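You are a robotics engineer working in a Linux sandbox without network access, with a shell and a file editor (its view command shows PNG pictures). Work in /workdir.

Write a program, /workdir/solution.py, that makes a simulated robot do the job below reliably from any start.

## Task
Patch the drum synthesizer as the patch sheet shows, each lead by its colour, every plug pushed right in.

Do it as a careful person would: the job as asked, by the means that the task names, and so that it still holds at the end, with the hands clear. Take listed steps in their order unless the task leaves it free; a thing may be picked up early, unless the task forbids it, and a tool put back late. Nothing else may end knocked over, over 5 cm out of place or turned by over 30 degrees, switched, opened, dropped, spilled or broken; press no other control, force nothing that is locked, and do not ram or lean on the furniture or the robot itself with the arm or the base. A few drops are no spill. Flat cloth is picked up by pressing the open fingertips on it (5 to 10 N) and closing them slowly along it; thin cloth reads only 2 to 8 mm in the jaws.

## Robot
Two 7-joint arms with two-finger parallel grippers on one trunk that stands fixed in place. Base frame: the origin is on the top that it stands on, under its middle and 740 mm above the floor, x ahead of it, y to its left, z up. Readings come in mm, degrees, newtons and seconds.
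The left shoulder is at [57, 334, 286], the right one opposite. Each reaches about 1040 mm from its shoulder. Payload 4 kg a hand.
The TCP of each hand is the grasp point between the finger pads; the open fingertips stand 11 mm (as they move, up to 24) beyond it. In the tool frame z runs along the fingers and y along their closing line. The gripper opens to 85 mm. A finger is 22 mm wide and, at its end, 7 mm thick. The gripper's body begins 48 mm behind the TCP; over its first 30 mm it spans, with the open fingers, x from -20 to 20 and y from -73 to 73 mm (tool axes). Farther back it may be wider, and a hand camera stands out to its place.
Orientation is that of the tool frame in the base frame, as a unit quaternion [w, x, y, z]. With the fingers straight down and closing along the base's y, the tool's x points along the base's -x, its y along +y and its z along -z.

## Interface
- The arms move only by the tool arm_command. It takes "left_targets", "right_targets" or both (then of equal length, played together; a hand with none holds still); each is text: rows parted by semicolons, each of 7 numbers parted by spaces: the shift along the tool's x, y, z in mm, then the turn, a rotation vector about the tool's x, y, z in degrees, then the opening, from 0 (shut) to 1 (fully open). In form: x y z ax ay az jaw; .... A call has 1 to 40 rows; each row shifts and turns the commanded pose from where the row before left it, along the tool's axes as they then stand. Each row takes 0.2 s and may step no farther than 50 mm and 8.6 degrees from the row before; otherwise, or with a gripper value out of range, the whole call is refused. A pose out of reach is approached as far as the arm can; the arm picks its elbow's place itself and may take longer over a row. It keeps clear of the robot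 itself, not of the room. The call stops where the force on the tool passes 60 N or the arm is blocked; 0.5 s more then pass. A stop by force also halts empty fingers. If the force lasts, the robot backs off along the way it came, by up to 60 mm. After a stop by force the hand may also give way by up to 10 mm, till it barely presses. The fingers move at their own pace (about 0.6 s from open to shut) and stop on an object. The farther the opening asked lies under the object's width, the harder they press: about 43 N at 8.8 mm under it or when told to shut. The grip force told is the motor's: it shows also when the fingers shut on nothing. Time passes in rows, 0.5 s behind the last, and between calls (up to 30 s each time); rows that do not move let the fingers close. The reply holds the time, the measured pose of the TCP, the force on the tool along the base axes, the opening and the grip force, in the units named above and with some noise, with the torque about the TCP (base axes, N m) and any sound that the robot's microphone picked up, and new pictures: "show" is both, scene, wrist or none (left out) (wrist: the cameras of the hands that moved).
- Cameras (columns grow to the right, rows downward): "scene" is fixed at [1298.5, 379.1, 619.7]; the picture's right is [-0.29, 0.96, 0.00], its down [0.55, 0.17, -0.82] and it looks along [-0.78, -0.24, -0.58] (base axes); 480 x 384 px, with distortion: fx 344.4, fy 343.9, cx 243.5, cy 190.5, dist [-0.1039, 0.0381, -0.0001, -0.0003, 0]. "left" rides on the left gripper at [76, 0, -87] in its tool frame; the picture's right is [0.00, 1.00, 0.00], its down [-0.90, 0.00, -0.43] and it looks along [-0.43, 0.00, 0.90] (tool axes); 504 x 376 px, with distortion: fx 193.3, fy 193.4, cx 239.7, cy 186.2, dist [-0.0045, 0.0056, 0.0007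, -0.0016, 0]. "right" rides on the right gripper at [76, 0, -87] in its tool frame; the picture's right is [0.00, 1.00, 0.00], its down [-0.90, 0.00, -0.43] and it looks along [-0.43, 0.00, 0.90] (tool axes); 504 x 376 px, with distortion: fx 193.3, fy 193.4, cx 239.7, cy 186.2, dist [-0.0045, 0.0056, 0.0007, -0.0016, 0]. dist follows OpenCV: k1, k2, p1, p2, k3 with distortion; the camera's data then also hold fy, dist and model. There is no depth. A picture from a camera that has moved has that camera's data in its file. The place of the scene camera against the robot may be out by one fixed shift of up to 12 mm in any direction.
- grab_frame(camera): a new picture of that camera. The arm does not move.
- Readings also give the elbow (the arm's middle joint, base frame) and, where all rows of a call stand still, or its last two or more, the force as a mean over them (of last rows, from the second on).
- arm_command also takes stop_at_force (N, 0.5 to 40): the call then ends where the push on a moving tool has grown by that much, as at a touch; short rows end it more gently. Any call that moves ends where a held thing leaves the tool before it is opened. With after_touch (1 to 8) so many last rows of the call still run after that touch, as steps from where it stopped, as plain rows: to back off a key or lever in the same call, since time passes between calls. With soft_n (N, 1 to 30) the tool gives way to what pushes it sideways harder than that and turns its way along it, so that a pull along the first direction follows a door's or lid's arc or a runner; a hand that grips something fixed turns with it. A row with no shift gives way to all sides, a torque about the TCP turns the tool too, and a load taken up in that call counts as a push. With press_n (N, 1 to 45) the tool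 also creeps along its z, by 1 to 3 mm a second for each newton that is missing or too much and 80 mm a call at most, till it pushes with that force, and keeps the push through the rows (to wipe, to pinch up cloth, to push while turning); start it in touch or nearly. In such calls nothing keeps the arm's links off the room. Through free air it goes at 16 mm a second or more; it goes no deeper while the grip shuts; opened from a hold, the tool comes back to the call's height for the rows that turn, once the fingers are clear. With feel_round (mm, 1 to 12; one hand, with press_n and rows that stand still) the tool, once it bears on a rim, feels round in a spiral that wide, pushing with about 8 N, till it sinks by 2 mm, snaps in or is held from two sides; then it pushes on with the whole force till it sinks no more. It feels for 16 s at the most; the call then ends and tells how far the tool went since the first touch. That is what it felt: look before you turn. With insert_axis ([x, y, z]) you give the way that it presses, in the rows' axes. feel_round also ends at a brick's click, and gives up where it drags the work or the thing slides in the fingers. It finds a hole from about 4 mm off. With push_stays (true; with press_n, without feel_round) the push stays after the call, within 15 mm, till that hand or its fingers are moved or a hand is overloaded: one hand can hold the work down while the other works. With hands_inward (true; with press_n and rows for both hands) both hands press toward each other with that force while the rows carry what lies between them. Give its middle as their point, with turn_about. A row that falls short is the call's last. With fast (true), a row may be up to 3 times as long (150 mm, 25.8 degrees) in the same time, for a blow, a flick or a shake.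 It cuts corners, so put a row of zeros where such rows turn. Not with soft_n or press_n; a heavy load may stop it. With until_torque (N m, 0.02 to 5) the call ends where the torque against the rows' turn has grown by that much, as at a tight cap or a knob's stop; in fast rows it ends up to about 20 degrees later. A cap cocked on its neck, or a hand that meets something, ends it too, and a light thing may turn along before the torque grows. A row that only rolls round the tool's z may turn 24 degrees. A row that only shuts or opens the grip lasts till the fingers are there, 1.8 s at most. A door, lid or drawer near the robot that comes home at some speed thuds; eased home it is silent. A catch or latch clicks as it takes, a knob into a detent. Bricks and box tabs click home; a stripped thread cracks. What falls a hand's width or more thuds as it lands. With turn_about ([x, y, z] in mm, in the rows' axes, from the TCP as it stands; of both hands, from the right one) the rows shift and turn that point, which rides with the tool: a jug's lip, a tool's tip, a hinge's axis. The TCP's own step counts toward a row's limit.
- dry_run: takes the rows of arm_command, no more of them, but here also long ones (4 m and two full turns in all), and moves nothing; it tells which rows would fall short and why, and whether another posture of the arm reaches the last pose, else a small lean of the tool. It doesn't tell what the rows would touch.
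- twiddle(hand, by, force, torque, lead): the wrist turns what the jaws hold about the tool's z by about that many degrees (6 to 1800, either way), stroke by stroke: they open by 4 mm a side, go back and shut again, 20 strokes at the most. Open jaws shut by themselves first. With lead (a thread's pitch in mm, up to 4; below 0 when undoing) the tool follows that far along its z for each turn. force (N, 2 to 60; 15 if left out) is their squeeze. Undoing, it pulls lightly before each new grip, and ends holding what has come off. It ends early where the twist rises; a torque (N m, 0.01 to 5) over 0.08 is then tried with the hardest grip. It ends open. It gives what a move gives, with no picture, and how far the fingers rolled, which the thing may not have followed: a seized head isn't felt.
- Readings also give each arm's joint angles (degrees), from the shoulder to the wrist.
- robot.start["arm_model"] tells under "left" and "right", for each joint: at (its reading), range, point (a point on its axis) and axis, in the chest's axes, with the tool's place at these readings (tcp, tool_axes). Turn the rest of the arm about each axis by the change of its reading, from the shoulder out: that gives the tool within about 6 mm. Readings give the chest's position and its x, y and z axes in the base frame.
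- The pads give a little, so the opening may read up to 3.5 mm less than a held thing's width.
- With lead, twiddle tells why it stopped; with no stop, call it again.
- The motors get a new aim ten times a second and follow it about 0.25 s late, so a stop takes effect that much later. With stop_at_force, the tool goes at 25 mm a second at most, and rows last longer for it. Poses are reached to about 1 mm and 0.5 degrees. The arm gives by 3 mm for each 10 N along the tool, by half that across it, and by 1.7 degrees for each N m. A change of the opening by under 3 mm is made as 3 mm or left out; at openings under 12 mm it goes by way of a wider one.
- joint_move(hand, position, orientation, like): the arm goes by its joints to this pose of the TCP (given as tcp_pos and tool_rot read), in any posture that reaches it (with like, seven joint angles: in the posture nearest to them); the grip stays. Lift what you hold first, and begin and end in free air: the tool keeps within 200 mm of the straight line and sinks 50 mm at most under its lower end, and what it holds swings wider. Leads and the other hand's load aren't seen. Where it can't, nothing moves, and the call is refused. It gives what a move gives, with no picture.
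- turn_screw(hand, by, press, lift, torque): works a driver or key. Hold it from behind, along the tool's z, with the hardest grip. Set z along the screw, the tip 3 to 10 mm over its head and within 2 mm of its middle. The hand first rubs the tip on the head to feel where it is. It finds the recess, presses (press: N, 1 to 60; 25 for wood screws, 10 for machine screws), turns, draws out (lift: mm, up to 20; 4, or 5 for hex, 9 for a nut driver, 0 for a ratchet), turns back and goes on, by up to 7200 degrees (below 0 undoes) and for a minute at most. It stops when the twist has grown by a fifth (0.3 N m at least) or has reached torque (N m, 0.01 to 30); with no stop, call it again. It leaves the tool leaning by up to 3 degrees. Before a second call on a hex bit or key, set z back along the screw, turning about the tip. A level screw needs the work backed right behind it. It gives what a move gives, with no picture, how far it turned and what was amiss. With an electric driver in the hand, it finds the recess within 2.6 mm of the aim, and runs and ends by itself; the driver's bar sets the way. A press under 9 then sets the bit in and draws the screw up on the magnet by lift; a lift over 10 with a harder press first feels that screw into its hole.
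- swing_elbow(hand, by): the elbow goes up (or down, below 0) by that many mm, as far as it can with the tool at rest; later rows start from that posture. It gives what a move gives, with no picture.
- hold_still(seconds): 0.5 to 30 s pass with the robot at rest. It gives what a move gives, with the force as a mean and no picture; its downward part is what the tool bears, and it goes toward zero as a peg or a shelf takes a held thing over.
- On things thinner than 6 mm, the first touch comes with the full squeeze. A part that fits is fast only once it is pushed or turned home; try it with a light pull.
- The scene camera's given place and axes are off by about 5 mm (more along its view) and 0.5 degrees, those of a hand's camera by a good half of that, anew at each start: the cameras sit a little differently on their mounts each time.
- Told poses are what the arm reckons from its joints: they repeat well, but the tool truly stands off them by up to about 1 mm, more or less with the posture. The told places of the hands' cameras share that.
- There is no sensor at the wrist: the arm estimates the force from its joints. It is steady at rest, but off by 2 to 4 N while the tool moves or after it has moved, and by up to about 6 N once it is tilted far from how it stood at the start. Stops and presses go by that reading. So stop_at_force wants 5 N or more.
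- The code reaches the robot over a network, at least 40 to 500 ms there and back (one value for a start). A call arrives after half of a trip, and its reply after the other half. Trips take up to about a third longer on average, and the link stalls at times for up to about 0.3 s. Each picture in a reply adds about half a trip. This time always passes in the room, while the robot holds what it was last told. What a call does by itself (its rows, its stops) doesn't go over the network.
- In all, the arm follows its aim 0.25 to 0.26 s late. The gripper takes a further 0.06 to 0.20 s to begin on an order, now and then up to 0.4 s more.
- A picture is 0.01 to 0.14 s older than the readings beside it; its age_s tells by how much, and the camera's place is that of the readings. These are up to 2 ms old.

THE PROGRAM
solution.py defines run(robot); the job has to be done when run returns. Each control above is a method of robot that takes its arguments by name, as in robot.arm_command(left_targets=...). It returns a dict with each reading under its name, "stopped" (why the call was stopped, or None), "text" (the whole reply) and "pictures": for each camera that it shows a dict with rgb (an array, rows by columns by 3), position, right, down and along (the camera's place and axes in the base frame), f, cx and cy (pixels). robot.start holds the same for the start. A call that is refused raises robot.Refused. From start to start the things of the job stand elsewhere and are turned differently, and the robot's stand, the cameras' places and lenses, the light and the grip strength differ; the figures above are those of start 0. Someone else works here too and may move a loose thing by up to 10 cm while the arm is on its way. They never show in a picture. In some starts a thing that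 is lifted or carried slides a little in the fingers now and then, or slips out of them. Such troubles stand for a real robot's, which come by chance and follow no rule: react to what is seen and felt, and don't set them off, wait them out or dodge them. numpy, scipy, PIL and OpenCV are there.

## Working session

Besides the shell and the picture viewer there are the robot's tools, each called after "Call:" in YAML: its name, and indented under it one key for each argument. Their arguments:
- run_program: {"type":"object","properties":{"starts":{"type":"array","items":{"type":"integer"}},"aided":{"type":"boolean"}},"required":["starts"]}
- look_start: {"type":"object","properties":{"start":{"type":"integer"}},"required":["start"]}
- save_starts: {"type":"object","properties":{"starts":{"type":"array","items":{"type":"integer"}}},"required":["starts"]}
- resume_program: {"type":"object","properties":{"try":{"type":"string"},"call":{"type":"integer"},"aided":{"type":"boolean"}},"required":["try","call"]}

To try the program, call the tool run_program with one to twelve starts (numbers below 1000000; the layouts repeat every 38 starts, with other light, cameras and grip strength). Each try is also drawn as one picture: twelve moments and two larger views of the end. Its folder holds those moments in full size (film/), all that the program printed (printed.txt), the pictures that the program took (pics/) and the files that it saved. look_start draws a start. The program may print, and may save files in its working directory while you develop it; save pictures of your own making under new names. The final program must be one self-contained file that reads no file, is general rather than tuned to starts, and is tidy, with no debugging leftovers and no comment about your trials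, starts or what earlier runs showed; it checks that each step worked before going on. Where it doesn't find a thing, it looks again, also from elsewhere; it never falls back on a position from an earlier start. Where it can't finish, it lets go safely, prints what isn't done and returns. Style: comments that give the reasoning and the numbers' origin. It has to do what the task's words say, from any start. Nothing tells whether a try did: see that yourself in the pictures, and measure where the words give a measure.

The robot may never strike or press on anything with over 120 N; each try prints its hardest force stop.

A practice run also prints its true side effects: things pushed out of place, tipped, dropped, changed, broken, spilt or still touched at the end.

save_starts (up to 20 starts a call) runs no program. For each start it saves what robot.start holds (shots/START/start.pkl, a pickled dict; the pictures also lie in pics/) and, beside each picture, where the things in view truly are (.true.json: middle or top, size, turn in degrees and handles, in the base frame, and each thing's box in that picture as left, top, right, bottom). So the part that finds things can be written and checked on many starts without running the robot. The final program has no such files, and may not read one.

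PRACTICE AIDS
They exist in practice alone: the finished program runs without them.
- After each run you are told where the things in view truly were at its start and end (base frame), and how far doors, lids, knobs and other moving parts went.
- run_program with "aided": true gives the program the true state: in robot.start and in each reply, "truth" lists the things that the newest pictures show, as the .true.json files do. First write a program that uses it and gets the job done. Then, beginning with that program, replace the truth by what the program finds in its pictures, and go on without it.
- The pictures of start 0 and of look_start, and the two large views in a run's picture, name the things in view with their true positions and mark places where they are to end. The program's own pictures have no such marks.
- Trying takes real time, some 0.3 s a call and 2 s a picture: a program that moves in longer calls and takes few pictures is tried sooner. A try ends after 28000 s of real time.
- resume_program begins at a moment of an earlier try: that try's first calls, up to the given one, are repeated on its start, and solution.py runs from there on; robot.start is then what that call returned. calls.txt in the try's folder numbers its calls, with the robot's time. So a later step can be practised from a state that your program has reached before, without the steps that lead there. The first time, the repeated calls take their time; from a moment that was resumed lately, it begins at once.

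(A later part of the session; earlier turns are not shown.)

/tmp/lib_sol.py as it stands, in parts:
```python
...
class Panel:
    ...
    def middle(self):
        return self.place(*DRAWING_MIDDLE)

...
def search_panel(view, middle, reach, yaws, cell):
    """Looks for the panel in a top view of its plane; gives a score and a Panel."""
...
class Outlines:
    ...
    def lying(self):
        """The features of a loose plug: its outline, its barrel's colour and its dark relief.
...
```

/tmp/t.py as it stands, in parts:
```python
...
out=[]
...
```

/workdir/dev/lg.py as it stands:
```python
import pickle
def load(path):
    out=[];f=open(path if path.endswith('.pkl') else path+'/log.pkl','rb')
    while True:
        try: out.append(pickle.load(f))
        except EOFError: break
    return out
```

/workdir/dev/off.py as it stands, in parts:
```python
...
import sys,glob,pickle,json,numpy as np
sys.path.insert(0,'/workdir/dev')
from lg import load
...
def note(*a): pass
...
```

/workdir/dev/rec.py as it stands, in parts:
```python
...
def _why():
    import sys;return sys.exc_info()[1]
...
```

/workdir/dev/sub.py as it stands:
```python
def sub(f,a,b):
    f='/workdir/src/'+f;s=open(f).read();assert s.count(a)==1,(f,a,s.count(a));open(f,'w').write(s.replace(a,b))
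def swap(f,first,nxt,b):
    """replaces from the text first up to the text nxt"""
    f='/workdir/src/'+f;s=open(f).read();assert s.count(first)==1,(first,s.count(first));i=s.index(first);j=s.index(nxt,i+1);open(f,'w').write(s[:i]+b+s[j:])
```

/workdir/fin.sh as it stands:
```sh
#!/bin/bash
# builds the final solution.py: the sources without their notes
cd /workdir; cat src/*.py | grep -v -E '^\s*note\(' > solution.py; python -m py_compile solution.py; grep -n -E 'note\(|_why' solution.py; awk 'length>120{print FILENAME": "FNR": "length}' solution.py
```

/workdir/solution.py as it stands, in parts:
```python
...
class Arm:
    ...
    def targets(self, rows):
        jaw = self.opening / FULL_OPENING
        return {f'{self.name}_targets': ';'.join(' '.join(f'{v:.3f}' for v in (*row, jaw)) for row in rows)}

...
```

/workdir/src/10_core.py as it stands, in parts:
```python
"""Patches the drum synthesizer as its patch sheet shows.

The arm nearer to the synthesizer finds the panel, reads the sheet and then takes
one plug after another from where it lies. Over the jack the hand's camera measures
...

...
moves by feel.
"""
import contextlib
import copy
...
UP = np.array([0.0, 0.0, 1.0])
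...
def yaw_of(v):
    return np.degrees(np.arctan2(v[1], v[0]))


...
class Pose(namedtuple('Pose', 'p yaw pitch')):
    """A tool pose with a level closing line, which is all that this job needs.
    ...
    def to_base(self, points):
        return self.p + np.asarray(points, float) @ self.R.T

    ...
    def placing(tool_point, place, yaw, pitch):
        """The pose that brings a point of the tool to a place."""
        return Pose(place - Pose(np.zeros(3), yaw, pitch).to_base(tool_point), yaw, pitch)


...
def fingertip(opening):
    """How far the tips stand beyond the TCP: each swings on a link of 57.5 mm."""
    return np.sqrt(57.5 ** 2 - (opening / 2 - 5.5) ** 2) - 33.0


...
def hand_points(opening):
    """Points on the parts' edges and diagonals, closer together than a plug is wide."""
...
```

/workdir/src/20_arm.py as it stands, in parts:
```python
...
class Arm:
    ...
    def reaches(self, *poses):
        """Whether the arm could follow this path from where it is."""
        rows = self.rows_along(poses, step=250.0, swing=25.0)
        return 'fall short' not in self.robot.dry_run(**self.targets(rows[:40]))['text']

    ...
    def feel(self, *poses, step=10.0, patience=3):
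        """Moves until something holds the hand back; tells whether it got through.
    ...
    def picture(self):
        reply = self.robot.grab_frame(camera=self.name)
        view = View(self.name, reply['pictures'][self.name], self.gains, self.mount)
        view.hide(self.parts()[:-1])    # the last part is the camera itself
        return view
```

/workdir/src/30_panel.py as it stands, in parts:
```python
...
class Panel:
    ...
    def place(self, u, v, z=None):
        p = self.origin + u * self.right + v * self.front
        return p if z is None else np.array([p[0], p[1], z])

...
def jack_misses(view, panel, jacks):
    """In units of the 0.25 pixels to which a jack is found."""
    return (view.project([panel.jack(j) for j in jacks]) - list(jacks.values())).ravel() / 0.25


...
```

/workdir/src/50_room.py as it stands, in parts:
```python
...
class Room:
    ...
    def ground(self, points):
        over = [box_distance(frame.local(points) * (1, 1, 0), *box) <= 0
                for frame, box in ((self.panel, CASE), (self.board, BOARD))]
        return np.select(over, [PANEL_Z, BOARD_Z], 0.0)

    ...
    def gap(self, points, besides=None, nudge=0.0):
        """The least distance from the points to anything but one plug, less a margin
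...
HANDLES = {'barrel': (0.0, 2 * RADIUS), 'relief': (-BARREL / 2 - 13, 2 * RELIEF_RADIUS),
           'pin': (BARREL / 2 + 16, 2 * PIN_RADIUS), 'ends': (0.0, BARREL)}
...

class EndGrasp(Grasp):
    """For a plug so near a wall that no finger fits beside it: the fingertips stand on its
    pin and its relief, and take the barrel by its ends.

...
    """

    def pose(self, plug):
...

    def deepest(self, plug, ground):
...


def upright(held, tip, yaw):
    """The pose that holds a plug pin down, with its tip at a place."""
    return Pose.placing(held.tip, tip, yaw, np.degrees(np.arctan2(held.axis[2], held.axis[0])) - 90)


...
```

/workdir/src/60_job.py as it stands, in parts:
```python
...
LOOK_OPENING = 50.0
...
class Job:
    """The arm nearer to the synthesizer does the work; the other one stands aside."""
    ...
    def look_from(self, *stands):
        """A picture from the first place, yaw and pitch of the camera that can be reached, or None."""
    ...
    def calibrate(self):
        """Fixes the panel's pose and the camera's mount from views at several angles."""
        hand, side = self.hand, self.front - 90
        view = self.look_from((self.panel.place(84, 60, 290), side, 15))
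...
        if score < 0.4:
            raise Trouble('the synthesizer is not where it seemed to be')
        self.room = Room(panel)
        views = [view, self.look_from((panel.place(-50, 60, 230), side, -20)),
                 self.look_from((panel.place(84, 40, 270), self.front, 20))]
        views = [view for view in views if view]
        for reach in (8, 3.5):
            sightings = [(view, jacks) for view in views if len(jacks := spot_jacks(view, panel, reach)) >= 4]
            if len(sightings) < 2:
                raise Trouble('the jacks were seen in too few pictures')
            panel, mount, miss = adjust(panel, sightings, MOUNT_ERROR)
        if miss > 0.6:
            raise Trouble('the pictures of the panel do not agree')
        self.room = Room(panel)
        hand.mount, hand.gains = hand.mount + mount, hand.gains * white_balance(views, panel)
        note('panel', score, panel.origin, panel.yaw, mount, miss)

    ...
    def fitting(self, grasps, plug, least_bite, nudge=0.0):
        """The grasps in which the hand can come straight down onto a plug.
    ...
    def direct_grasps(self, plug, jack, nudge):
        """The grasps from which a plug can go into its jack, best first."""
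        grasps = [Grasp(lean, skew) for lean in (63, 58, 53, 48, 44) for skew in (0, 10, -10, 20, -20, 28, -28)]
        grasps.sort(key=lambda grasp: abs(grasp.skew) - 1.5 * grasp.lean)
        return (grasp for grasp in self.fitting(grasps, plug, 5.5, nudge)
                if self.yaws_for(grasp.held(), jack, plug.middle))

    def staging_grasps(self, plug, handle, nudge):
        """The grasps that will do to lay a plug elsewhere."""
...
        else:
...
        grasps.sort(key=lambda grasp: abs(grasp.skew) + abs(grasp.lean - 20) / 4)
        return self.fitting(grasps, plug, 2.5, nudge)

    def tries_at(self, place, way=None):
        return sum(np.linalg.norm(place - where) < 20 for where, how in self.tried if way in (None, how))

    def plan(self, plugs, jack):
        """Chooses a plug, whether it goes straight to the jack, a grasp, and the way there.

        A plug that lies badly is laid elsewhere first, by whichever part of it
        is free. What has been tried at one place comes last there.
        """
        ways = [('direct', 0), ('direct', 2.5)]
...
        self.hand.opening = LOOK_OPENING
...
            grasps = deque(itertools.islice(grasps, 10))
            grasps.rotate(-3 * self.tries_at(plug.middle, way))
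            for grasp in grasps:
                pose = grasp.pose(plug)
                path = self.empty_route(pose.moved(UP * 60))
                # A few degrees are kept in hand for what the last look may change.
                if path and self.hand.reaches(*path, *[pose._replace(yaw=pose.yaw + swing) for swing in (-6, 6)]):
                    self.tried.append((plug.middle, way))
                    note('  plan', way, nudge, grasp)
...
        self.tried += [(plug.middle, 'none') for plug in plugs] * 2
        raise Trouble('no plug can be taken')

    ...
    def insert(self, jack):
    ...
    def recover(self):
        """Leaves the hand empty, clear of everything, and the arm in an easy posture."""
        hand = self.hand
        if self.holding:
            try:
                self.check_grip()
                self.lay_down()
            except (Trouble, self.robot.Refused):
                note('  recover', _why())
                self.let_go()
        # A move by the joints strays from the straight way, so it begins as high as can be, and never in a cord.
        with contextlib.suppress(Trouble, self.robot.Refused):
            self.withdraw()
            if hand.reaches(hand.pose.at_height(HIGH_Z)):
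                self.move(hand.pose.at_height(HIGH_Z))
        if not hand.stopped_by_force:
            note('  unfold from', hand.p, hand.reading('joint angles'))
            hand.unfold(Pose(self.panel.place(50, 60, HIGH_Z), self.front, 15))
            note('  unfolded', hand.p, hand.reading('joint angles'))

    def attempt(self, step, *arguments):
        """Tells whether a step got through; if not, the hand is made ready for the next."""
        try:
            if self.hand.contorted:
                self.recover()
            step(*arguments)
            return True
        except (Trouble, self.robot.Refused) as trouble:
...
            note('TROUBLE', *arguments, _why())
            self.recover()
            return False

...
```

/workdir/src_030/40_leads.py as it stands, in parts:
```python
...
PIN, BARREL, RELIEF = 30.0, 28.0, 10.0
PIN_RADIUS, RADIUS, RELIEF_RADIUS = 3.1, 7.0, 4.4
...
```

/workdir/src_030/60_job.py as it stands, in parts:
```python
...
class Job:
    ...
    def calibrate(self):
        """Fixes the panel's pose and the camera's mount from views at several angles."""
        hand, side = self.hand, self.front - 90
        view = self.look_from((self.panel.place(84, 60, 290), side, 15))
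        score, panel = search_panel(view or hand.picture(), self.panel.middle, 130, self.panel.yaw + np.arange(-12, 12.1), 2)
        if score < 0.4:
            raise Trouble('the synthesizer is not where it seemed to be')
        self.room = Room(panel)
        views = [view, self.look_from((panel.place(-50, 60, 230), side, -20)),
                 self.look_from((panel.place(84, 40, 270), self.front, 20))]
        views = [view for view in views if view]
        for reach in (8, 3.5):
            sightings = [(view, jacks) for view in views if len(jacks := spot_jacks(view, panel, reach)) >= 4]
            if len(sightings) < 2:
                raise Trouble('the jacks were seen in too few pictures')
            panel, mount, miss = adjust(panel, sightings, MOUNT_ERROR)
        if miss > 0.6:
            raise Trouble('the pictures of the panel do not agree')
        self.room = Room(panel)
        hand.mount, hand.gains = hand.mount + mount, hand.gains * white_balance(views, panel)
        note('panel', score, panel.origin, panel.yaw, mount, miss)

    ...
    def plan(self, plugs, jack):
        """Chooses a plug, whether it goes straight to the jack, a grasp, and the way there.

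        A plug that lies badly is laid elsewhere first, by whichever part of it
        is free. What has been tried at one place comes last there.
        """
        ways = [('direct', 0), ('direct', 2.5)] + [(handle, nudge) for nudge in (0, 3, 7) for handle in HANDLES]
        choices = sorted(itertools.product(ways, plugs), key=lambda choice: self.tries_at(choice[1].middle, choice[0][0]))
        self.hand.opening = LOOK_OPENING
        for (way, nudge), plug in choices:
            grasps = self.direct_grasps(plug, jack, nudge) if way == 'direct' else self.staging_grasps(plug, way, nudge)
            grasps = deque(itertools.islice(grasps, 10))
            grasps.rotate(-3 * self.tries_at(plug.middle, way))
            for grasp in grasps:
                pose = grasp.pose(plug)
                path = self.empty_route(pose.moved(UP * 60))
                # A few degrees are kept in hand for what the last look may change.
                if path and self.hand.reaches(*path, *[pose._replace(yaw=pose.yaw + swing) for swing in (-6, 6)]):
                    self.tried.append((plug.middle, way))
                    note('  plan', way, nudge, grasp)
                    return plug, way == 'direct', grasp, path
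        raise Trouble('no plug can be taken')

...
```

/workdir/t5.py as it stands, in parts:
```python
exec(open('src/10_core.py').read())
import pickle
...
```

```bash
cd /workdir && cat > /tmp/e4.py <<'EOF'
import sys; sys.path.insert(0,'/workdir/dev')
from sub import *
swap('50_room.py','class EndGrasp(Grasp):','def upright(','''class EndGrasp(Grasp):
    """For a plug so near a wall that no finger fits beside it: the fingertips stand on its
    pin and its relief, and take the barrel by its ends.

    The skew is here how far the plug lies off the fingers' middle, and the bite counts from its top.
    """

    def pose(self, plug):
        return Pose.placing((self.skew, 0, fingertip(BARREL)), plug.middle + UP * (RADIUS - self.bite),
                            yaw_of(plug.axis) + (-90 if self.flipped else 90), self.lean)

    def deepest(self, plug, ground):
        """The fingertips feel their way down, at most to the axis of a plug that lies on the ground."""
        return self._replace(bite=plug.middle[2] - ground(plug.middle))


''')
swap('60_job.py','    def staging_grasps(','    def tries_at(','''    def staging_grasps(self, plug, handle, nudge):
        """The grasps that will do to lay a plug elsewhere."""
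        if handle == 'ends':
            kind, leans, skews = EndGrasp, (15, 0, -15), (0, 4, -4, 8, -8)
        else:
            kind, leans, skews = Grasp, (0, 20, 40) if handle == 'barrel' else (0, 20), (0, 15, -15, 28, -28)
        grasps = [kind(lean, skew, flipped, handle) for lean in leans for flipped in (False, True) for skew in skews]
        grasps.sort(key=lambda grasp: abs(grasp.skew) + abs(grasp.lean - 20) / 4)
        return self.fitting(grasps, plug, 2.5, nudge)

''')
sub('60_job.py','''        ways = [('direct', 0), ('direct', 2.5)] + [(handle, nudge) for nudge in (0, 3, 7) for handle in HANDLES]
        choices = sorted(itertools.product(ways, plugs), key=lambda choice: self.tries_at(choice[1].middle, choice[0][0]))
        self.hand.opening = LOOK_OPENING
        for (way, nudge), plug in choices:
            grasps = self.direct_grasps(plug, jack, nudge) if way == 'direct' else self.staging_grasps(plug, way, nudge)
            grasps = deque(itertools.islice(grasps, 10))
''','''        ways = [('direct', 0), ('direct', 2.5)]
        ways += [(handle, nudge) for nudge in (0, 3, 7) for handle in ('barrel', 'relief', 'pin')]
        ways += [('ends', 0), ('ends', 7)]
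        choices = [(plug, way, nudge) for way, nudge in ways for plug in plugs]
        self.hand.opening = LOOK_OPENING
        for plug, way, nudge in sorted(choices, key=lambda choice: self.tries_at(choice[0].middle, choice[1])):
            direct = way == 'direct'
            grasps = self.direct_grasps(plug, jack, nudge) if direct else self.staging_grasps(plug, way, nudge)
            grasps = deque(itertools.islice(grasps, 10))
''')
sub('60_job.py',"return plug, way == 'direct', grasp, path","return plug, direct, grasp, path")
sub('60_job.py','''        except (Trouble, self.robot.Refused):
            note('TROUBLE', *arguments, _why())
''','''        except (Trouble, self.robot.Refused) as trouble:
            print(f'Setback at {self.hand.readings["time"]:.0f} s: {trouble}.')
            note('TROUBLE', *arguments, _why())
''')
sub('60_job.py','''        score, panel = search_panel(view or hand.picture(), self.panel.middle, 130, self.panel.yaw + np.arange(-12, 12.1), 2)
''','''        yaws = self.panel.yaw + np.arange(-12, 13)
        score, panel = search_panel(view or hand.picture(), self.panel.middle, 130, yaws, 2)
''')
swap('10_core.py','"""Patches the drum','import contextlib','''"""Patches the drum synthesizer as its patch sheet shows.

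The arm nearer to the synthesizer finds the panel, reads the sheet and then takes
one plug after another from where it lies. Over the jack the hand's camera measures
how the plug sits in the fingers. The pin sweeps other cords off the jack, is felt
into it and let go, and the fingertips press the plug home from above, which also
tells how deep it sits. A cord that has got under a plug is combed out. At the end
every plug is looked at from four sides, and pressed again if it stands proud.

The synthesizer stands loose, so wherever a cord could catch on the hand, the hand
moves by feel.
"""
''')
EOF
python /tmp/e4.py && ./fin.sh; head -5 runs/030_start60/calls.txt | cut -c1-250; ls runs/030_start60
```

```text
solution.py: 1354: 121
solution.py: 1625: 123
1 1.2 s arm_command
2 2.5 s arm_command
3 6.5 s arm_command
4 10.2 s joint_move
5 10.3 s dry_run
calls.txt
film
film.png
log.pkl
notes.txt
pics
printed.txt
solution.py
states.txt
```

```bash
cd /workdir && sed -n '1354p;1625p' solution.py; cat > dev/unused.py <<'EOF'
import ast,sys
src=open('/workdir/solution.py').read();t=ast.parse(src)
for f in ast.walk(t):
    if isinstance(f,ast.FunctionDef):
        st={n.id for n in ast.walk(f) if isinstance(n,ast.Name) and isinstance(n.ctx,ast.Store)}|{a.arg for a in f.args.args}
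        ld={n.id for n in ast.walk(f) if isinstance(n,ast.Name) and isinstance(n.ctx,ast.Load)}
        if st-ld-{'_','self'}: print(f.name,st-ld-{'_','self'})
names={n.id for n in ast.walk(t) if isinstance(n,ast.Name) and isinstance(n.ctx,ast.Load)}|{n.attr for n in ast.walk(t) if isinstance(n,ast.Attribute) and isinstance(n.ctx,ast.Load)}
for n in ast.walk(t):
    if isinstance(n,(ast.FunctionDef,ast.ClassDef)) and n.name not in names and not n.name.startswith('__'): print('unused def',n.name)
for n in t.body:
    if isinstance(n,ast.Assign):
        for x in ast.walk(n.targets[0]):
            if isinstance(x,ast.Name) and x.id not in names: print('unused const',x.id)
    if isinstance(n,(ast.Import,ast.ImportFrom)):
        for a in n.names:
            if (a.asname or a.name) not in names: print('unused import',a.name)
EOF
python dev/unused.py; grep -n -i -E 'start [0-9]|trial|earlier run|debug|todo:|hack' solution.py
```

```text
        return self.look_from(*[(self.panel.place(u, v - pitch - 25, 280), self.front, pitch) for pitch in (20, 35, 50)])
            if self.room.gap(entered.to_base(hand_points(2 * RADIUS)), nudge=2 * RADIUS) < -2 or not hand.reaches(entered):
unused def run
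583:        trial, mount, postures = unpack(offsets)
586:        return np.concatenate([jack_misses(view, trial, jacks) for view, jacks in sightings] + [offsets])
```

```bash
cd /workdir && cat > /tmp/e5.py <<'EOF'
import sys; sys.path.insert(0,'/workdir/dev')
from sub import *
sub('60_job.py','''        return self.look_from(*[(self.panel.place(u, v - pitch - 25, 280), self.front, pitch) for pitch in (20, 35, 50)])
''','''        return self.look_from(*[(self.panel.place(u, v - pitch - 25, 280), self.front, pitch)
                                for pitch in (20, 35, 50)])
''')
sub('60_job.py','''            if self.room.gap(entered.to_base(hand_points(2 * RADIUS)), nudge=2 * RADIUS) < -2 or not hand.reaches(entered):
''','''            gap = self.room.gap(entered.to_base(hand_points(2 * RADIUS)), nudge=2 * RADIUS)
            if gap < -2 or not hand.reaches(entered):
''')
sub('30_panel.py','trial, mount, postures = unpack','moved, mount, postures = unpack')
sub('30_panel.py','jack_misses(view, trial, jacks)','jack_misses(view, moved, jacks)')
EOF
python /tmp/e5.py && cd dev && python mock.py | tail -1; cd ..; cat > /tmp/surv.py <<'EOF'
def _w(j):
    print('patch',{c:v for c,v in j.patch.items()},'stock',{c:len(p) for c,p in j.room.lying.items()},'mount',j.hand.mount)
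Job.work=_w
Job.shortfalls=lambda j:[]
EOF
./b.sh dev/rec.py /tmp/surv.py
```

```text
12 1543.3676280343848 []
```

Call:
run_program:
  starts: [64,376,377,378,379]
  aided: true

```text
start 64: the program ran to its end; ended at 73 s after 50 calls; force stops 0; side effects: none; picture: runs/033_start64/film.png
truly, at the start (base frame, mm): synth lead middle [589.0, 470.0, 3.0]; synth lead plug middle [682.0, 346.0, 7.0], turned 43.0 degrees; synth lead plug middle [679.0, 406.0, 7.0], turned 43.0 degrees; synth lead middle [456.0, 57.0, 14.0]; synth lead plug middle [554.0, -63.0, 18.0], turned 45.0 degrees; synth lead plug middle [547.0, -4.0, 18.0], turned 45.0 degrees; synth lead middle [350.0, -49.0, 14.0]; synth lead plug middle [448.0, -170.0, 18.0], turned 45.0 degrees; synth lead plug middle [442.0, -111.0, 18.0], turned 45.0 degrees; synth lead middle [403.0, 4.0, 14.0]; synth lead plug middle [501.0, -117.0, 18.0], turned 45.0 degrees; synth lead plug middle [495.0, -57.0, 18.0], turned 45.0 degrees; synth lead middle [713.0, 520.0, 3.0]; synth lead plug middle [779.0, 379.0, 7.0], turned 31.0 degrees; synth lead plug middle [787.0, 438.0, 7.0], turned 31.0 degrees; synth lead middle [298.0, -103.0, 14.0]
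truly, at the end (base frame, mm): synth lead middle [589.0, 470.0, 3.0]; synth lead plug middle [682.0, 346.0, 7.0], turned 43.0 degrees; synth lead plug middle [679.0, 406.0, 7.0], turned 43.0 degrees; synth lead middle [456.0, 57.0, 14.0]; synth lead plug middle [554.0, -63.0, 18.0], turned 45.0 degrees; synth lead plug middle [547.0, -4.0, 18.0], turned 45.0 degrees; synth lead middle [350.0, -49.0, 14.0]; synth lead plug middle [448.0, -170.0, 18.0], turned 45.0 degrees; synth lead plug middle [442.0, -111.0, 18.0], turned 45.0 degrees; synth lead middle [403.0, 4.0, 14.0]; synth lead plug middle [501.0, -117.0, 18.0], turned 45.0 degrees; synth lead plug middle [495.0, -57.0, 18.0], turned 45.0 degrees; synth lead middle [713.0, 520.0, 3.0]; synth lead plug middle [779.0, 379.0, 7.0], turned 31.0 degrees; synth lead plug middle [787.0, 438.0, 7.0], turned 31.0 degrees; synth lead middle [298.0, -103.0, 14.0]
0 troubles; patch {'red': [(0, 0), (1, 0)], 'white': [(0, 1), (2, 3)], 'yellow': [(1, 1), (3, 0)], 'blue': [(1, 2), (2, 0)], 'green': [(2, 1), (3, 1)], 'purple': [(2, 2), (3, 3)]} stock {'red': 2, 'white': 2, 'yellow': 2, 'blue': 2, 'green': 2, 'purple': 2} mount [-0.2  1.  -9.  -0.3 -0.3  0. ] / Every lead is patched. ; real 69 cpu 11

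start 376: the program ran to its end; ended at 90 s after 50 calls; force stops 0; side effects: none; picture: runs/033_start376/film.png
truly, at the start (base frame, mm): synth lead middle [534.0, 528.0, 3.0]; synth lead plug middle [631.0, 407.0, 7.0], turned 45.0 degrees; synth lead plug middle [626.0, 467.0, 7.0], turned 45.0 degrees; synth lead middle [442.0, 61.0, 14.0]; synth lead plug middle [533.0, -64.0, 18.0], turned 42.0 degrees; synth lead plug middle [530.0, -5.0, 18.0], turned 42.0 degrees; synth lead middle [331.0, -39.0, 14.0]; synth lead plug middle [422.0, -165.0, 18.0], turned 42.0 degrees; synth lead plug middle [419.0, -106.0, 18.0], turned 42.0 degrees; synth lead middle [387.0, 11.0, 14.0]; synth lead plug middle [477.0, -115.0, 18.0], turned 42.0 degrees; synth lead plug middle [475.0, -55.0, 18.0], turned 42.0 degrees; synth lead middle [639.0, 515.0, 3.0]; synth lead plug middle [729.0, 389.0, 7.0], turned 42.0 degrees; synth lead plug middle [726.0, 448.0, 7.0], turned 42.0 degrees; synth lead middle [275.0, -89.0, 14.0]
truly, at the end (base frame, mm): synth lead middle [534.0, 528.0, 3.0]; synth lead plug middle [631.0, 407.0, 7.0], turned 45.0 degrees; synth lead plug middle [626.0, 467.0, 7.0], turned 45.0 degrees; synth lead middle [442.0, 61.0, 14.0]; synth lead plug middle [533.0, -64.0, 18.0], turned 42.0 degrees; synth lead plug middle [530.0, -5.0, 18.0], turned 42.0 degrees; synth lead middle [331.0, -39.0, 14.0]; synth lead plug middle [422.0, -165.0, 18.0], turned 42.0 degrees; synth lead plug middle [419.0, -106.0, 18.0], turned 42.0 degrees; synth lead middle [387.0, 11.0, 14.0]; synth lead plug middle [477.0, -115.0, 18.0], turned 42.0 degrees; synth lead plug middle [475.0, -55.0, 18.0], turned 42.0 degrees; synth lead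 middle [639.0, 515.0, 3.0]; synth lead plug middle [729.0, 389.0, 7.0], turned 42.0 degrees; synth lead plug middle [726.0, 448.0, 7.0], turned 42.0 degrees; synth lead middle [275.0, -89.0, 14.0]
0 troubles; patch {'red': [(0, 0), (1, 0)], 'white': [(0, 1), (2, 3)], 'yellow': [(1, 1), (3, 0)], 'blue': [(1, 2), (2, 0)], 'green': [(2, 1), (3, 1)], 'purple': [(2, 2), (3, 3)]} stock {'red': 2, 'white': 2, 'yellow': 2, 'blue': 2, 'green': 2, 'purple': 2} mount [ 0.2 -1.9  1.2 -0.  -0.   0.1] / Every lead is patched. ; real 79 cpu 11

start 377: the program ran to its end; ended at 67 s after 51 calls; force stops 0; side effects: none; picture: runs/033_start377/film.png
truly, at the start (base frame, mm): synth lead middle [537.0, 547.0, 3.0]; synth lead plug middle [608.0, 409.0, 7.0], turned 33.0 degrees; synth lead plug middle [614.0, 469.0, 7.0], turned 33.0 degrees; synth lead middle [421.0, 57.0, 14.0]; synth lead plug middle [518.0, -64.0, 18.0], turned 45.0 degrees; synth lead plug middle [512.0, -5.0, 18.0], turned 45.0 degrees; synth lead middle [315.0, -50.0, 14.0]; synth lead plug middle [413.0, -171.0, 18.0], turned 45.0 degrees; synth lead plug middle [407.0, -111.0, 18.0], turned 45.0 degrees; synth lead middle [368.0, 3.0, 14.0]; synth lead plug middle [465.0, -117.0, 18.0], turned 45.0 degrees; synth lead plug middle [459.0, -58.0, 18.0], turned 45.0 degrees; synth lead middle [625.0, 482.0, 3.0]; synth lead plug middle [682.0, 340.0, 7.0], turned 48.0 degrees; synth lead plug middle [673.0, 399.0, 7.0], turned 48.0 degrees; synth lead middle [262.0, -103.0, 14.0]
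truly, at the end (base frame, mm): synth lead middle [537.0, 547.0, 3.0]; synth lead plug middle [608.0, 409.0, 7.0], turned 33.0 degrees; synth lead plug middle [614.0, 469.0, 7.0], turned 33.0 degrees; synth lead middle [421.0, 57.0, 14.0]; synth lead plug middle [518.0, -64.0, 18.0], turned 45.0 degrees; synth lead plug middle [512.0, -5.0, 18.0], turned 45.0 degrees; synth lead middle [315.0, -50.0, 14.0]; synth lead plug middle [413.0, -171.0, 18.0], turned 45.0 degrees; synth lead plug middle [407.0, -111.0, 18.0], turned 45.0 degrees; synth lead middle [368.0, 3.0, 14.0]; synth lead plug middle [465.0, -117.0, 18.0], turned 45.0 degrees; synth lead plug middle [459.0, -58.0, 18.0], turned 45.0 degrees; synth lead middle [625.0, 482.0, 3.0]; synth lead plug middle [682.0, 340.0, 7.0], turned 48.0 degrees; synth lead plug middle [673.0, 399.0, 7.0], turned 48.0 degrees; synth lead middle [262.0, -103.0, 14.0]
0 troubles; patch {'red': [(0, 0), (1, 0)], 'white': [(0, 1), (2, 3)], 'yellow': [(1, 1), (3, 0)], 'blue': [(1, 2), (2, 0)], 'green': [(2, 1), (3, 1)], 'purple': [(2, 2), (3, 3)]} stock {'red': 1, 'white': 2, 'yellow': 2, 'blue': 2, 'green': 2, 'purple': 2} mount [ 2.2 -2.  -0.4 -0.4  0.   0.1] / Every lead is patched. ; real 65 cpu 11

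start 378: the program ran to its end; ended at 75 s after 50 calls; force stops 0; side effects: none; picture: runs/033_start378/film.png
truly, at the start (base frame, mm): synth lead middle [490.0, 488.0, 5.0]; synth lead plug middle [623.0, 406.0, 7.0], turned -126.0 degrees; synth lead plug middle [591.0, 496.0, 7.0], turned -82.0 degrees; synth lead middle [438.0, 72.0, 14.0]; synth lead plug middle [536.0, -49.0, 18.0], turned 45.0 degrees; synth lead plug middle [530.0, 11.0, 18.0], turned 45.0 degrees; synth lead middle [332.0, -34.0, 14.0]; synth lead plug middle [430.0, -155.0, 18.0], turned 45.0 degrees; synth lead plug middle [424.0, -96.0, 18.0], turned 45.0 degrees; synth lead middle [386.0, 19.0, 14.0]; synth lead plug middle [483.0, -102.0, 18.0], turned 45.0 degrees; synth lead plug middle [477.0, -43.0, 18.0], turned 45.0 degrees; synth lead middle [587.0, 570.0, 3.0]; synth lead plug middle [698.0, 465.0, 7.0], turned 53.0 degrees; synth lead plug middle [684.0, 515.0, 7.0], turned 54.0 degrees; synth lead middle [279.0, -87.0, 14.0]
truly, at the end (base frame, mm): synth lead middle [490.0, 488.0, 5.0]; synth lead plug middle [623.0, 406.0, 7.0], turned -126.0 degrees; synth lead plug middle [591.0, 496.0, 7.0], turned -82.0 degrees; synth lead middle [438.0, 72.0, 14.0]; synth lead plug middle [536.0, -49.0, 18.0], turned 45.0 degrees; synth lead plug middle [530.0, 11.0, 18.0], turned 45.0 degrees; synth lead middle [332.0, -34.0, 14.0]; synth lead plug middle [430.0, -155.0, 18.0], turned 45.0 degrees; synth lead plug middle [424.0, -96.0, 18.0], turned 45.0 degrees; synth lead middle [386.0, 19.0, 14.0]; synth lead plug middle [483.0, -102.0, 18.0], turned 45.0 degrees; synth lead plug middle [477.0, -43.0, 18.0], turned 45.0 degrees; synth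 lead middle [587.0, 570.0, 3.0]; synth lead plug middle [698.0, 465.0, 7.0], turned 53.0 degrees; synth lead plug middle [684.0, 515.0, 7.0], turned 54.0 degrees; synth lead middle [279.0, -87.0, 14.0]
0 troubles; patch {'red': [(0, 0), (1, 0)], 'white': [(0, 1), (2, 3)], 'yellow': [(1, 1), (3, 0)], 'blue': [(1, 2), (2, 0)], 'green': [(2, 1), (3, 1)], 'purple': [(2, 2), (3, 3)]} stock {'red': 2, 'white': 2, 'yellow': 2, 'blue': 2, 'green': 2, 'purple': 2} mount [ 4.1 -0.2 -1.9  0.1  0.1  0.1] / Every lead is patched. ; real 70 cpu 11

start 379: the program ran to its end; ended at 85 s after 51 calls; force stops 0; side effects: none; picture: runs/033_start379/film.png
truly, at the start (base frame, mm): synth lead middle [478.0, 440.0, 3.0]; synth lead plug middle [608.0, 355.0, 7.0], turned 63.0 degrees; synth lead plug middle [584.0, 410.0, 7.0], turned 63.0 degrees; synth lead middle [390.0, 23.0, 14.0]; synth lead plug middle [487.0, -98.0, 18.0], turned 45.0 degrees; synth lead plug middle [481.0, -38.0, 18.0], turned 45.0 degrees; synth lead middle [284.0, -84.0, 14.0]; synth lead plug middle [382.0, -205.0, 18.0], turned 45.0 degrees; synth lead plug middle [376.0, -145.0, 18.0], turned 45.0 degrees; synth lead middle [337.0, -30.0, 14.0]; synth lead plug middle [435.0, -151.0, 18.0], turned 45.0 degrees; synth lead plug middle [429.0, -92.0, 18.0], turned 45.0 degrees; synth lead middle [713.0, 421.0, 3.0]; synth lead plug middle [812.0, 302.0, 7.0], turned 46.0 degrees; synth lead plug middle [806.0, 361.0, 7.0], turned 46.0 degrees; synth lead middle [231.0, -137.0, 14.0]
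truly, at the end (base frame, mm): synth lead middle [478.0, 440.0, 3.0]; synth lead plug middle [608.0, 355.0, 7.0], turned 63.0 degrees; synth lead plug middle [584.0, 410.0, 7.0], turned 63.0 degrees; synth lead middle [390.0, 23.0, 14.0]; synth lead plug middle [487.0, -98.0, 18.0], turned 45.0 degrees; synth lead plug middle [481.0, -38.0, 18.0], turned 45.0 degrees; synth lead middle [284.0, -84.0, 14.0]; synth lead plug middle [382.0, -205.0, 18.0], turned 45.0 degrees; synth lead plug middle [376.0, -145.0, 18.0], turned 45.0 degrees; synth lead middle [337.0, -30.0, 14.0]; synth lead plug middle [435.0, -151.0, 18.0], turned 45.0 degrees; synth lead plug middle [429.0, -92.0, 18.0], turned 45.0 degrees; synth lead middle [713.0, 421.0, 3.0]; synth lead plug middle [812.0, 302.0, 7.0], turned 46.0 degrees; synth lead plug middle [806.0, 361.0, 7.0], turned 46.0 degrees; synth lead middle [231.0, -137.0, 14.0]
0 troubles; patch {'red': [(0, 0), (1, 0)], 'white': [(0, 1), (2, 3)], 'yellow': [(1, 1), (3, 0)], 'blue': [(1, 2), (2, 0)], 'green': [(2, 1), (3, 1)], 'purple': [(2, 2), (3, 3)]} stock {'red': 2, 'white': 2, 'yellow': 2, 'blue': 2, 'green': 2, 'purple': 2} mount [ 4.2  2.5 -2.1 -0.1  0.1  0.4] / Every lead is patched. ; real 76 cpu 11
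```

```bash
cd /workdir && rm -rf src_034 && cp -r src src_034 && ./fin.sh; md5sum solution.py; wc -l solution.py
```

```text
11e87d8db80c4c92f13f8d65aafbbc76  solution.py
1929 solution.py
```

Call:
run_program:
  starts: [1052,1060,1061,1062,1063,1053]

```text
start 1052: the program ran to its end; ended at 1816 s after 934 calls; force stops 4, the hardest at 84 N; side effects: none; picture: runs/034_start1052/film.png
truly, at the start (base frame, mm): synth lead middle [589.0, 470.0, 3.0]; synth lead plug middle [682.0, 346.0, 7.0], turned 43.0 degrees; synth lead plug middle [679.0, 406.0, 7.0], turned 43.0 degrees; synth lead middle [456.0, 57.0, 14.0]; synth lead plug middle [554.0, -63.0, 18.0], turned 45.0 degrees; synth lead plug middle [547.0, -4.0, 18.0], turned 45.0 degrees; synth lead middle [350.0, -49.0, 14.0]; synth lead plug middle [448.0, -170.0, 18.0], turned 45.0 degrees; synth lead plug middle [442.0, -111.0, 18.0], turned 45.0 degrees; synth lead middle [403.0, 4.0, 14.0]; synth lead plug middle [501.0, -117.0, 18.0], turned 45.0 degrees; synth lead plug middle [495.0, -57.0, 18.0], turned 45.0 degrees; synth lead middle [713.0, 520.0, 3.0]; synth lead plug middle [779.0, 379.0, 7.0], turned 31.0 degrees; synth lead plug middle [787.0, 438.0, 7.0], turned 31.0 degrees; synth lead middle [298.0, -103.0, 14.0]
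truly, at the end (base frame, mm): synth lead middle [482.0, 174.0, 140.0]; synth lead plug middle [571.0, 175.0, 65.0], turned -48.0 degrees; synth lead plug middle [531.0, 135.0, 65.0], turned -154.0 degrees; synth lead middle [694.0, 178.0, 88.0]; synth lead plug middle [610.0, 215.0, 65.0], turned -81.0 degrees; synth lead plug middle [636.0, 110.0, 65.0], turned -76.0 degrees; synth lead middle [597.0, 231.0, 94.0]; synth lead plug middle [649.0, 255.0, 65.0], turned -82.0 degrees; synth lead plug middle [603.0, 143.0, 65.0], turned -52.0 degrees; synth lead middle [636.0, 250.0, 97.0]; synth lead plug middle [682.0, 222.0, 65.0], turned -124.0 degrees; synth lead plug middle [643.0, 183.0, 65.0], turned -38.0 degrees; synth lead middle [651.0, 134.0, 188.0]; synth lead plug middle [564.0, 103.0, 65.0], turned 4.0 degrees; synth lead plug middle [708.0, 118.0, 65.0], turned -51.0 degrees; synth lead middle [686.0, 216.0, 122.0]
Every lead is patched.

start 1060: the program ran to its end; ended at 2110 s after 1109 calls; force stops 2, the hardest at 60 N; side effects: none; picture: runs/034_start1060/film.png
truly, at the start (base frame, mm): synth lead middle [534.0, 528.0, 3.0]; synth lead plug middle [631.0, 407.0, 7.0], turned 45.0 degrees; synth lead plug middle [626.0, 467.0, 7.0], turned 45.0 degrees; synth lead middle [442.0, 61.0, 14.0]; synth lead plug middle [533.0, -64.0, 18.0], turned 42.0 degrees; synth lead plug middle [530.0, -5.0, 18.0], turned 42.0 degrees; synth lead middle [331.0, -39.0, 14.0]; synth lead plug middle [422.0, -165.0, 18.0], turned 42.0 degrees; synth lead plug middle [419.0, -106.0, 18.0], turned 42.0 degrees; synth lead middle [387.0, 11.0, 14.0]; synth lead plug middle [477.0, -115.0, 18.0], turned 42.0 degrees; synth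 lead plug middle [475.0, -55.0, 18.0], turned 42.0 degrees; synth lead middle [639.0, 515.0, 3.0]; synth lead plug middle [729.0, 389.0, 7.0], turned 42.0 degrees; synth lead plug middle [726.0, 448.0, 7.0], turned 42.0 degrees; synth lead middle [275.0, -89.0, 14.0]
truly, at the end (base frame, mm): synth lead middle [524.0, 108.0, 83.0]; synth lead plug middle [564.0, 173.0, 65.0], turned -52.0 degrees; synth lead plug middle [522.0, 135.0, 65.0], turned -47.0 degrees; synth lead middle [684.0, 169.0, 87.0]; synth lead plug middle [605.0, 210.0, 65.0], turned -81.0 degrees; synth lead plug middle [625.0, 104.0, 65.0], turned -76.0 degrees; synth lead middle [586.0, 226.0, 96.0]; synth lead plug middle [647.0, 248.0, 65.0], turned -88.0 degrees; synth lead plug middle [594.0, 139.0, 65.0], turned -45.0 degrees; synth lead middle [611.0, 235.0, 92.0]; synth lead plug middle [678.0, 214.0, 65.0], turned -135.0 degrees; synth lead plug middle [636.0, 176.0, 65.0], turned -35.0 degrees; synth lead middle [611.0, 117.0, 116.0]; synth lead plug middle [553.0, 101.0, 65.0], turned -49.0 degrees; synth lead plug middle [698.0, 108.0, 65.0], turned -55.0 degrees; synth lead middle [672.0, 207.0, 108.0]
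Setback at 1277 s: the hand did not get down.
Every lead is patched.

start 1061: the program ran to its end; ended at 3482 s after 1709 calls; force stops 2, the hardest at 70 N; side effects: none; picture: runs/034_start1061/film.png
truly, at the start (base frame, mm): synth lead middle [537.0, 547.0, 3.0]; synth lead plug middle [608.0, 409.0, 7.0], turned 33.0 degrees; synth lead plug middle [614.0, 469.0, 7.0], turned 33.0 degrees; synth lead middle [421.0, 57.0, 14.0]; synth lead plug middle [518.0, -64.0, 18.0], turned 45.0 degrees; synth lead plug middle [512.0, -5.0, 18.0], turned 45.0 degrees; synth lead middle [315.0, -50.0, 14.0]; synth lead plug middle [413.0, -171.0, 18.0], turned 45.0 degrees; synth lead plug middle [407.0, -111.0, 18.0], turned 45.0 degrees; synth lead middle [368.0, 3.0, 14.0]; synth lead plug middle [465.0, -117.0, 18.0], turned 45.0 degrees; synth lead plug middle [459.0, -58.0, 18.0], turned 45.0 degrees; synth lead middle [625.0, 482.0, 3.0]; synth lead plug middle [682.0, 340.0, 7.0], turned 48.0 degrees; synth lead plug middle [673.0, 399.0, 7.0], turned 48.0 degrees; synth lead middle [262.0, -103.0, 14.0]
truly, at the end (base frame, mm): synth lead middle [542.0, 233.0, 96.0]; synth lead plug middle [548.0, 209.0, 76.0], turned -17.0 degrees; synth lead plug middle [536.0, 174.0, 65.0], turned -137.0 degrees; synth lead middle [659.0, 173.0, 89.0]; synth lead plug middle [576.0, 214.0, 65.0], turned -80.0 degrees; synth lead plug middle [602.0, 109.0, 65.0], turned -78.0 degrees; synth lead middle [567.0, 229.0, 90.0]; synth lead plug middle [616.0, 253.0, 65.0], turned -83.0 degrees; synth lead plug middle [569.0, 141.0, 65.0], turned -48.0 degrees; synth lead middle [636.0, 249.0, 97.0]; synth lead plug middle [648.0, 221.0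, 65.0], turned -115.0 degrees; synth lead plug middle [609.0, 181.0, 65.0], turned -61.0 degrees; synth lead middle [597.0, 111.0, 179.0]; synth lead plug middle [674.0, 116.0, 65.0], turned -28.0 degrees; synth lead plug middle [529.0, 102.0, 65.0], turned -51.0 degrees; synth lead middle [635.0, 204.0, 115.0]
Setback at 1064 s: left hand out of reach, approached as far as the arm can: row 2 (row 2: joint 6 at its end (1 is at the shoulder); short by 11.0 mm and 0.0 degrees).
Setback at 1773 s: the plug has folded up in the fingers.
Setback at 2216 s: no plug can be taken.
Setback at 2248 s: no plug can be taken.
Setback at 2280 s: no plug can be taken.
Setback at 2420 s: no plug can be taken.
Setback at 2560 s: no plug can be taken.
Setback at 2694 s: no plug can be taken.
Setback at 2728 s: no plug can be taken.
Setback at 2856 s: no plug can be taken.
Not done: the red plug in module 1, jack 1 is missing.

start 1062: the program ran to its end; ended at 2031 s after 950 calls; force stops 4, the hardest at 60 N; side effects: none; picture: runs/034_start1062/film.png
truly, at the start (base frame, mm): synth lead middle [490.0, 488.0, 5.0]; synth lead plug middle [623.0, 406.0, 7.0], turned -126.0 degrees; synth lead plug middle [591.0, 496.0, 7.0], turned -82.0 degrees; synth lead middle [438.0, 72.0, 14.0]; synth lead plug middle [536.0, -49.0, 18.0], turned 45.0 degrees; synth lead plug middle [530.0, 11.0, 18.0], turned 45.0 degrees; synth lead middle [332.0, -34.0, 14.0]; synth lead plug middle [430.0, -155.0, 18.0], turned 45.0 degrees; synth lead plug middle [424.0, -96.0, 18.0], turned 45.0 degrees; synth lead middle [386.0, 19.0, 14.0]; synth lead plug middle [483.0, -102.0, 18.0], turned 45.0 degrees; synth lead plug middle [477.0, -43.0, 18.0], turned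 45.0 degrees; synth lead middle [587.0, 570.0, 3.0]; synth lead plug middle [698.0, 465.0, 7.0], turned 53.0 degrees; synth lead plug middle [684.0, 515.0, 7.0], turned 54.0 degrees; synth lead middle [279.0, -87.0, 14.0]
truly, at the end (base frame, mm): synth lead middle [523.0, 213.0, 98.0]; synth lead plug middle [554.0, 189.0, 65.0], turned 134.0 degrees; synth lead plug middle [515.0, 149.0, 65.0], turned -141.0 degrees; synth lead middle [673.0, 192.0, 91.0]; synth lead plug middle [594.0, 229.0, 65.0], turned -80.0 degrees; synth lead plug middle [619.0, 124.0, 65.0], turned -72.0 degrees; synth lead middle [580.0, 245.0, 94.0]; synth lead plug middle [633.0, 268.0, 65.0], turned -83.0 degrees; synth lead plug middle [587.0, 157.0, 65.0], turned -50.0 degrees; synth lead middle [627.0, 261.0, 97.0]; synth lead plug middle [666.0, 236.0, 65.0], turned -127.0 degrees; synth lead plug middle [626.0, 196.0, 65.0], turned -41.0 degrees; synth lead middle [617.0, 165.0, 130.0]; synth lead plug middle [547.0, 117.0, 65.0], turned 150.0 degrees; synth lead plug middle [691.0, 131.0, 65.0], turned -53.0 degrees; synth lead middle [667.0, 231.0, 120.0]
Every lead is patched.

start 1063: the program ran to its end; ended at 4149 s after 2111 calls; force stops 1, the hardest at 60 N; side effects: none; picture: runs/034_start1063/film.png
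truly, at the start (base frame, mm): synth lead middle [478.0, 440.0, 3.0]; synth lead plug middle [608.0, 355.0, 7.0], turned 63.0 degrees; synth lead plug middle [584.0, 410.0, 7.0], turned 63.0 degrees; synth lead middle [390.0, 23.0, 14.0]; synth lead plug middle [487.0, -98.0, 18.0], turned 45.0 degrees; synth lead plug middle [481.0, -38.0, 18.0], turned 45.0 degrees; synth lead middle [284.0, -84.0, 14.0]; synth lead plug middle [382.0, -205.0, 18.0], turned 45.0 degrees; synth lead plug middle [376.0, -145.0, 18.0], turned 45.0 degrees; synth lead middle [337.0, -30.0, 14.0]; synth lead plug middle [435.0, -151.0, 18.0], turned 45.0 degrees; synth lead plug middle [429.0, -92.0, 18.0], turned 45.0 degrees; synth lead middle [713.0, 421.0, 3.0]; synth lead plug middle [812.0, 302.0, 7.0], turned 46.0 degrees; synth lead plug middle [806.0, 361.0, 7.0], turned 46.0 degrees; synth lead middle [231.0, -137.0, 14.0]
truly, at the end (base frame, mm): synth lead middle [449.0, 102.0, 94.0]; synth lead plug middle [466.0, 101.0, 65.0], turned 110.0 degrees; synth lead plug middle [505.0, 141.0, 65.0], turned -74.0 degrees; synth lead middle [625.0, 144.0, 86.0]; synth lead plug middle [544.0, 181.0, 65.0], turned -68.0 degrees; synth lead plug middle [571.0, 76.0, 65.0], turned -96.0 degrees; synth lead middle [525.0, 201.0, 88.0]; synth lead plug middle [538.0, 109.0, 65.0], turned -67.0 degrees; synth lead plug middle [584.0, 221.0, 65.0], turned 25.0 degrees; synth lead middle [552.0, 203.0, 82.0]; synth lead plug middle [577.0, 148.0, 65.0], turned -41.0 degrees; synth lead plug middle [616.0, 188.0, 65.0], turned -169.0 degrees; synth lead middle [695.0, 145.0, 127.0]; synth lead plug middle [559.0, 225.0, 103.0], turned -131.0 degrees; synth lead plug middle [643.0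, 84.0, 65.0], turned -38.0 degrees; synth lead middle [613.0, 179.0, 112.0]
Setback at 907 s: the plug has folded up in the fingers.
Setback at 1636 s: there is no room for the hand.
Setback at 2360 s: the plug is not in the fingers.
Setback at 2524 s: the plug is not in the fingers.
Setback at 2738 s: the plug is not in the fingers.
Setback at 2924 s: the plug is no longer where it was.
Setback at 3137 s: no loose white plug is in sight.
Setback at 3349 s: no loose white plug is in sight.
Setback at 3583 s: the plug is no longer where it was.
Setback at 3801 s: the plug is no longer where it was.
Setback at 4001 s: no loose white plug is in sight.
Not done: the white plug in module 1, jack 2 is missing.

start 1053: the program ran to its end; ended at 1798 s after 898 calls; force stops 3, the hardest at 60 N; side effects: none; picture: runs/034_start1053/film.png
truly, at the start (base frame, mm): synth lead middle [593.0, 505.0, 4.0]; synth lead plug middle [637.0, 354.0, 7.0], turned 21.0 degrees; synth lead plug middle [653.0, 416.0, 7.0], turned 23.0 degrees; synth lead middle [415.0, 20.0, 14.0]; synth lead plug middle [509.0, -104.0, 18.0], turned 44.0 degrees; synth lead plug middle [504.0, -44.0, 18.0], turned 44.0 degrees; synth lead middle [306.0, -84.0, 14.0]; synth lead plug middle [400.0, -207.0, 18.0], turned 44.0 degrees; synth lead plug middle [396.0, -148.0, 18.0], turned 44.0 degrees; synth lead middle [360.0, -32.0, 14.0]; synth lead plug middle [454.0, -155.0, 18.0], turned 44.0 degrees; synth lead plug middle [450.0, -96.0, 18.0], turned 44.0 degrees; synth lead middle [640.0, 539.0, 4.0]; synth lead plug middle [741.0, 422.0, 7.0], turned 43.0 degrees; synth lead plug middle [734.0, 482.0, 7.0], turned 49.0 degrees; synth lead middle [252.0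, -135.0, 14.0]
truly, at the end (base frame, mm): synth lead middle [501.0, 114.0, 107.0]; synth lead plug middle [533.0, 134.0, 65.0], turned -59.0 degrees; synth lead plug middle [493.0, 95.0, 65.0], turned -96.0 degrees; synth lead middle [654.0, 132.0, 93.0]; synth lead plug middle [574.0, 173.0, 65.0], turned -86.0 degrees; synth lead plug middle [597.0, 67.0, 65.0], turned -64.0 degrees; synth lead middle [569.0, 188.0, 93.0]; synth lead plug middle [614.0, 211.0, 65.0], turned -71.0 degrees; synth lead plug middle [565.0, 101.0, 65.0], turned -60.0 degrees; synth lead middle [633.0, 210.0, 101.0]; synth lead plug middle [646.0, 178.0, 65.0], turned -113.0 degrees; synth lead plug middle [606.0, 139.0, 65.0], turned -62.0 degrees; synth lead middle [561.0, 76.0, 114.0]; synth lead plug middle [525.0, 62.0, 65.0], turned 17.0 degrees; synth lead plug middle [669.0, 73.0, 65.0], turned 153.0 degrees; synth lead middle [648.0, 172.0, 121.0]
Every lead is patched.
```

```bash
cd /workdir; ls runs/034_start1061 ; ls runs/034_start1061/pics | wc -l; ls runs/034_start1061/pics | head -8; ls runs/034_start1061/film; cat runs/034_start1061/pics/$(ls runs/034_start1061/pics | grep json | sed -n 20p) | head -c 900; cat dev/pics.py; for r in runs/034_*; do stat -c '%y %n' $r/film.png; done
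```

```text
calls.txt
film
film.png
pics
printed.txt
solution.py
296
000_left.json
000_left.png
000_right.json
000_right.png
000_scene.json
000_scene.png
013_left.json
013_left.png
00_0s.png
01_60s.png
02_142s.png
03_238s.png
04_450s.png
05_886s.png
06_1099s.png
07_1522s.png
08_1876s.png
09_2308s.png
10_3161s.png
11_3482s.png
{"position": [649.7, 449.8, 280.4], "right": [-0.7093, -0.7049, -0.0008], "down": [-0.7016, 0.7057, 0.0981], "along": [-0.0687, 0.0702, -0.9952], "f": 193.3, "cx": 239.7, "cy": 186.2, "fy": 193.4, "dist": [-0.0045, 0.0056, 0.0007, -0.0016, 0], "model": "radial", "age_s": 0.038}import sys;sys.path.insert(0,'/workdir/dev')
from lg import load
import cv2,numpy as np
# pics.py run first last [cols scale] : montage of pictures by call number; or run list a,b,c
run=sys.argv[1];L=load('/workdir/runs/'+run)
if ',' in sys.argv[2]: idx=[int(x) for x in sys.argv[2].split(',') if x];rest=sys.argv[3:]
else: idx=range(int(sys.argv[2]),min(len(L),int(sys.argv[3])+1));rest=sys.argv[4:]
cols,sc=(int(rest[0]),float(rest[1])) if rest else (4,0.95);ims=[]
for i in idx:
    n,k,r=L[i]
    for name,p in r.get('pictures',{}).items():
        c=np.zeros((384,504,3),np.uint8);im=p['rgb'][:,:,::-1];c[:im.shape[0],:im.shape[1]]=im
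        c=cv2.resize(c,None,fx=sc,fy=sc,interpolation=cv2.INTER_CUBIC);cv2.putText(c,f'{i} {name}',(5,18),0,0.55,(0,255,255),2);ims.append(c)
while len(ims)%cols: ims.append(ims[0]*0)
cv2.imwrite('/workdir/v/a.png',np.vstack([np.hstack(ims[i:i+cols]) for i in range(0,len(ims),cols)]))
1970-01-01 00:00:00.000000000 +0000 runs/034_start1052/film.png
1970-01-01 00:00:00.000000000 +0000 runs/034_start1053/film.png
1970-01-01 00:00:00.000000000 +0000 runs/034_start1060/film.png
1970-01-01 00:00:00.000000000 +0000 runs/034_start1061/film.png
1970-01-01 00:00:00.000000000 +0000 runs/034_start1062/film.png
1970-01-01 00:00:00.000000000 +0000 runs/034_start1063/film.png
```

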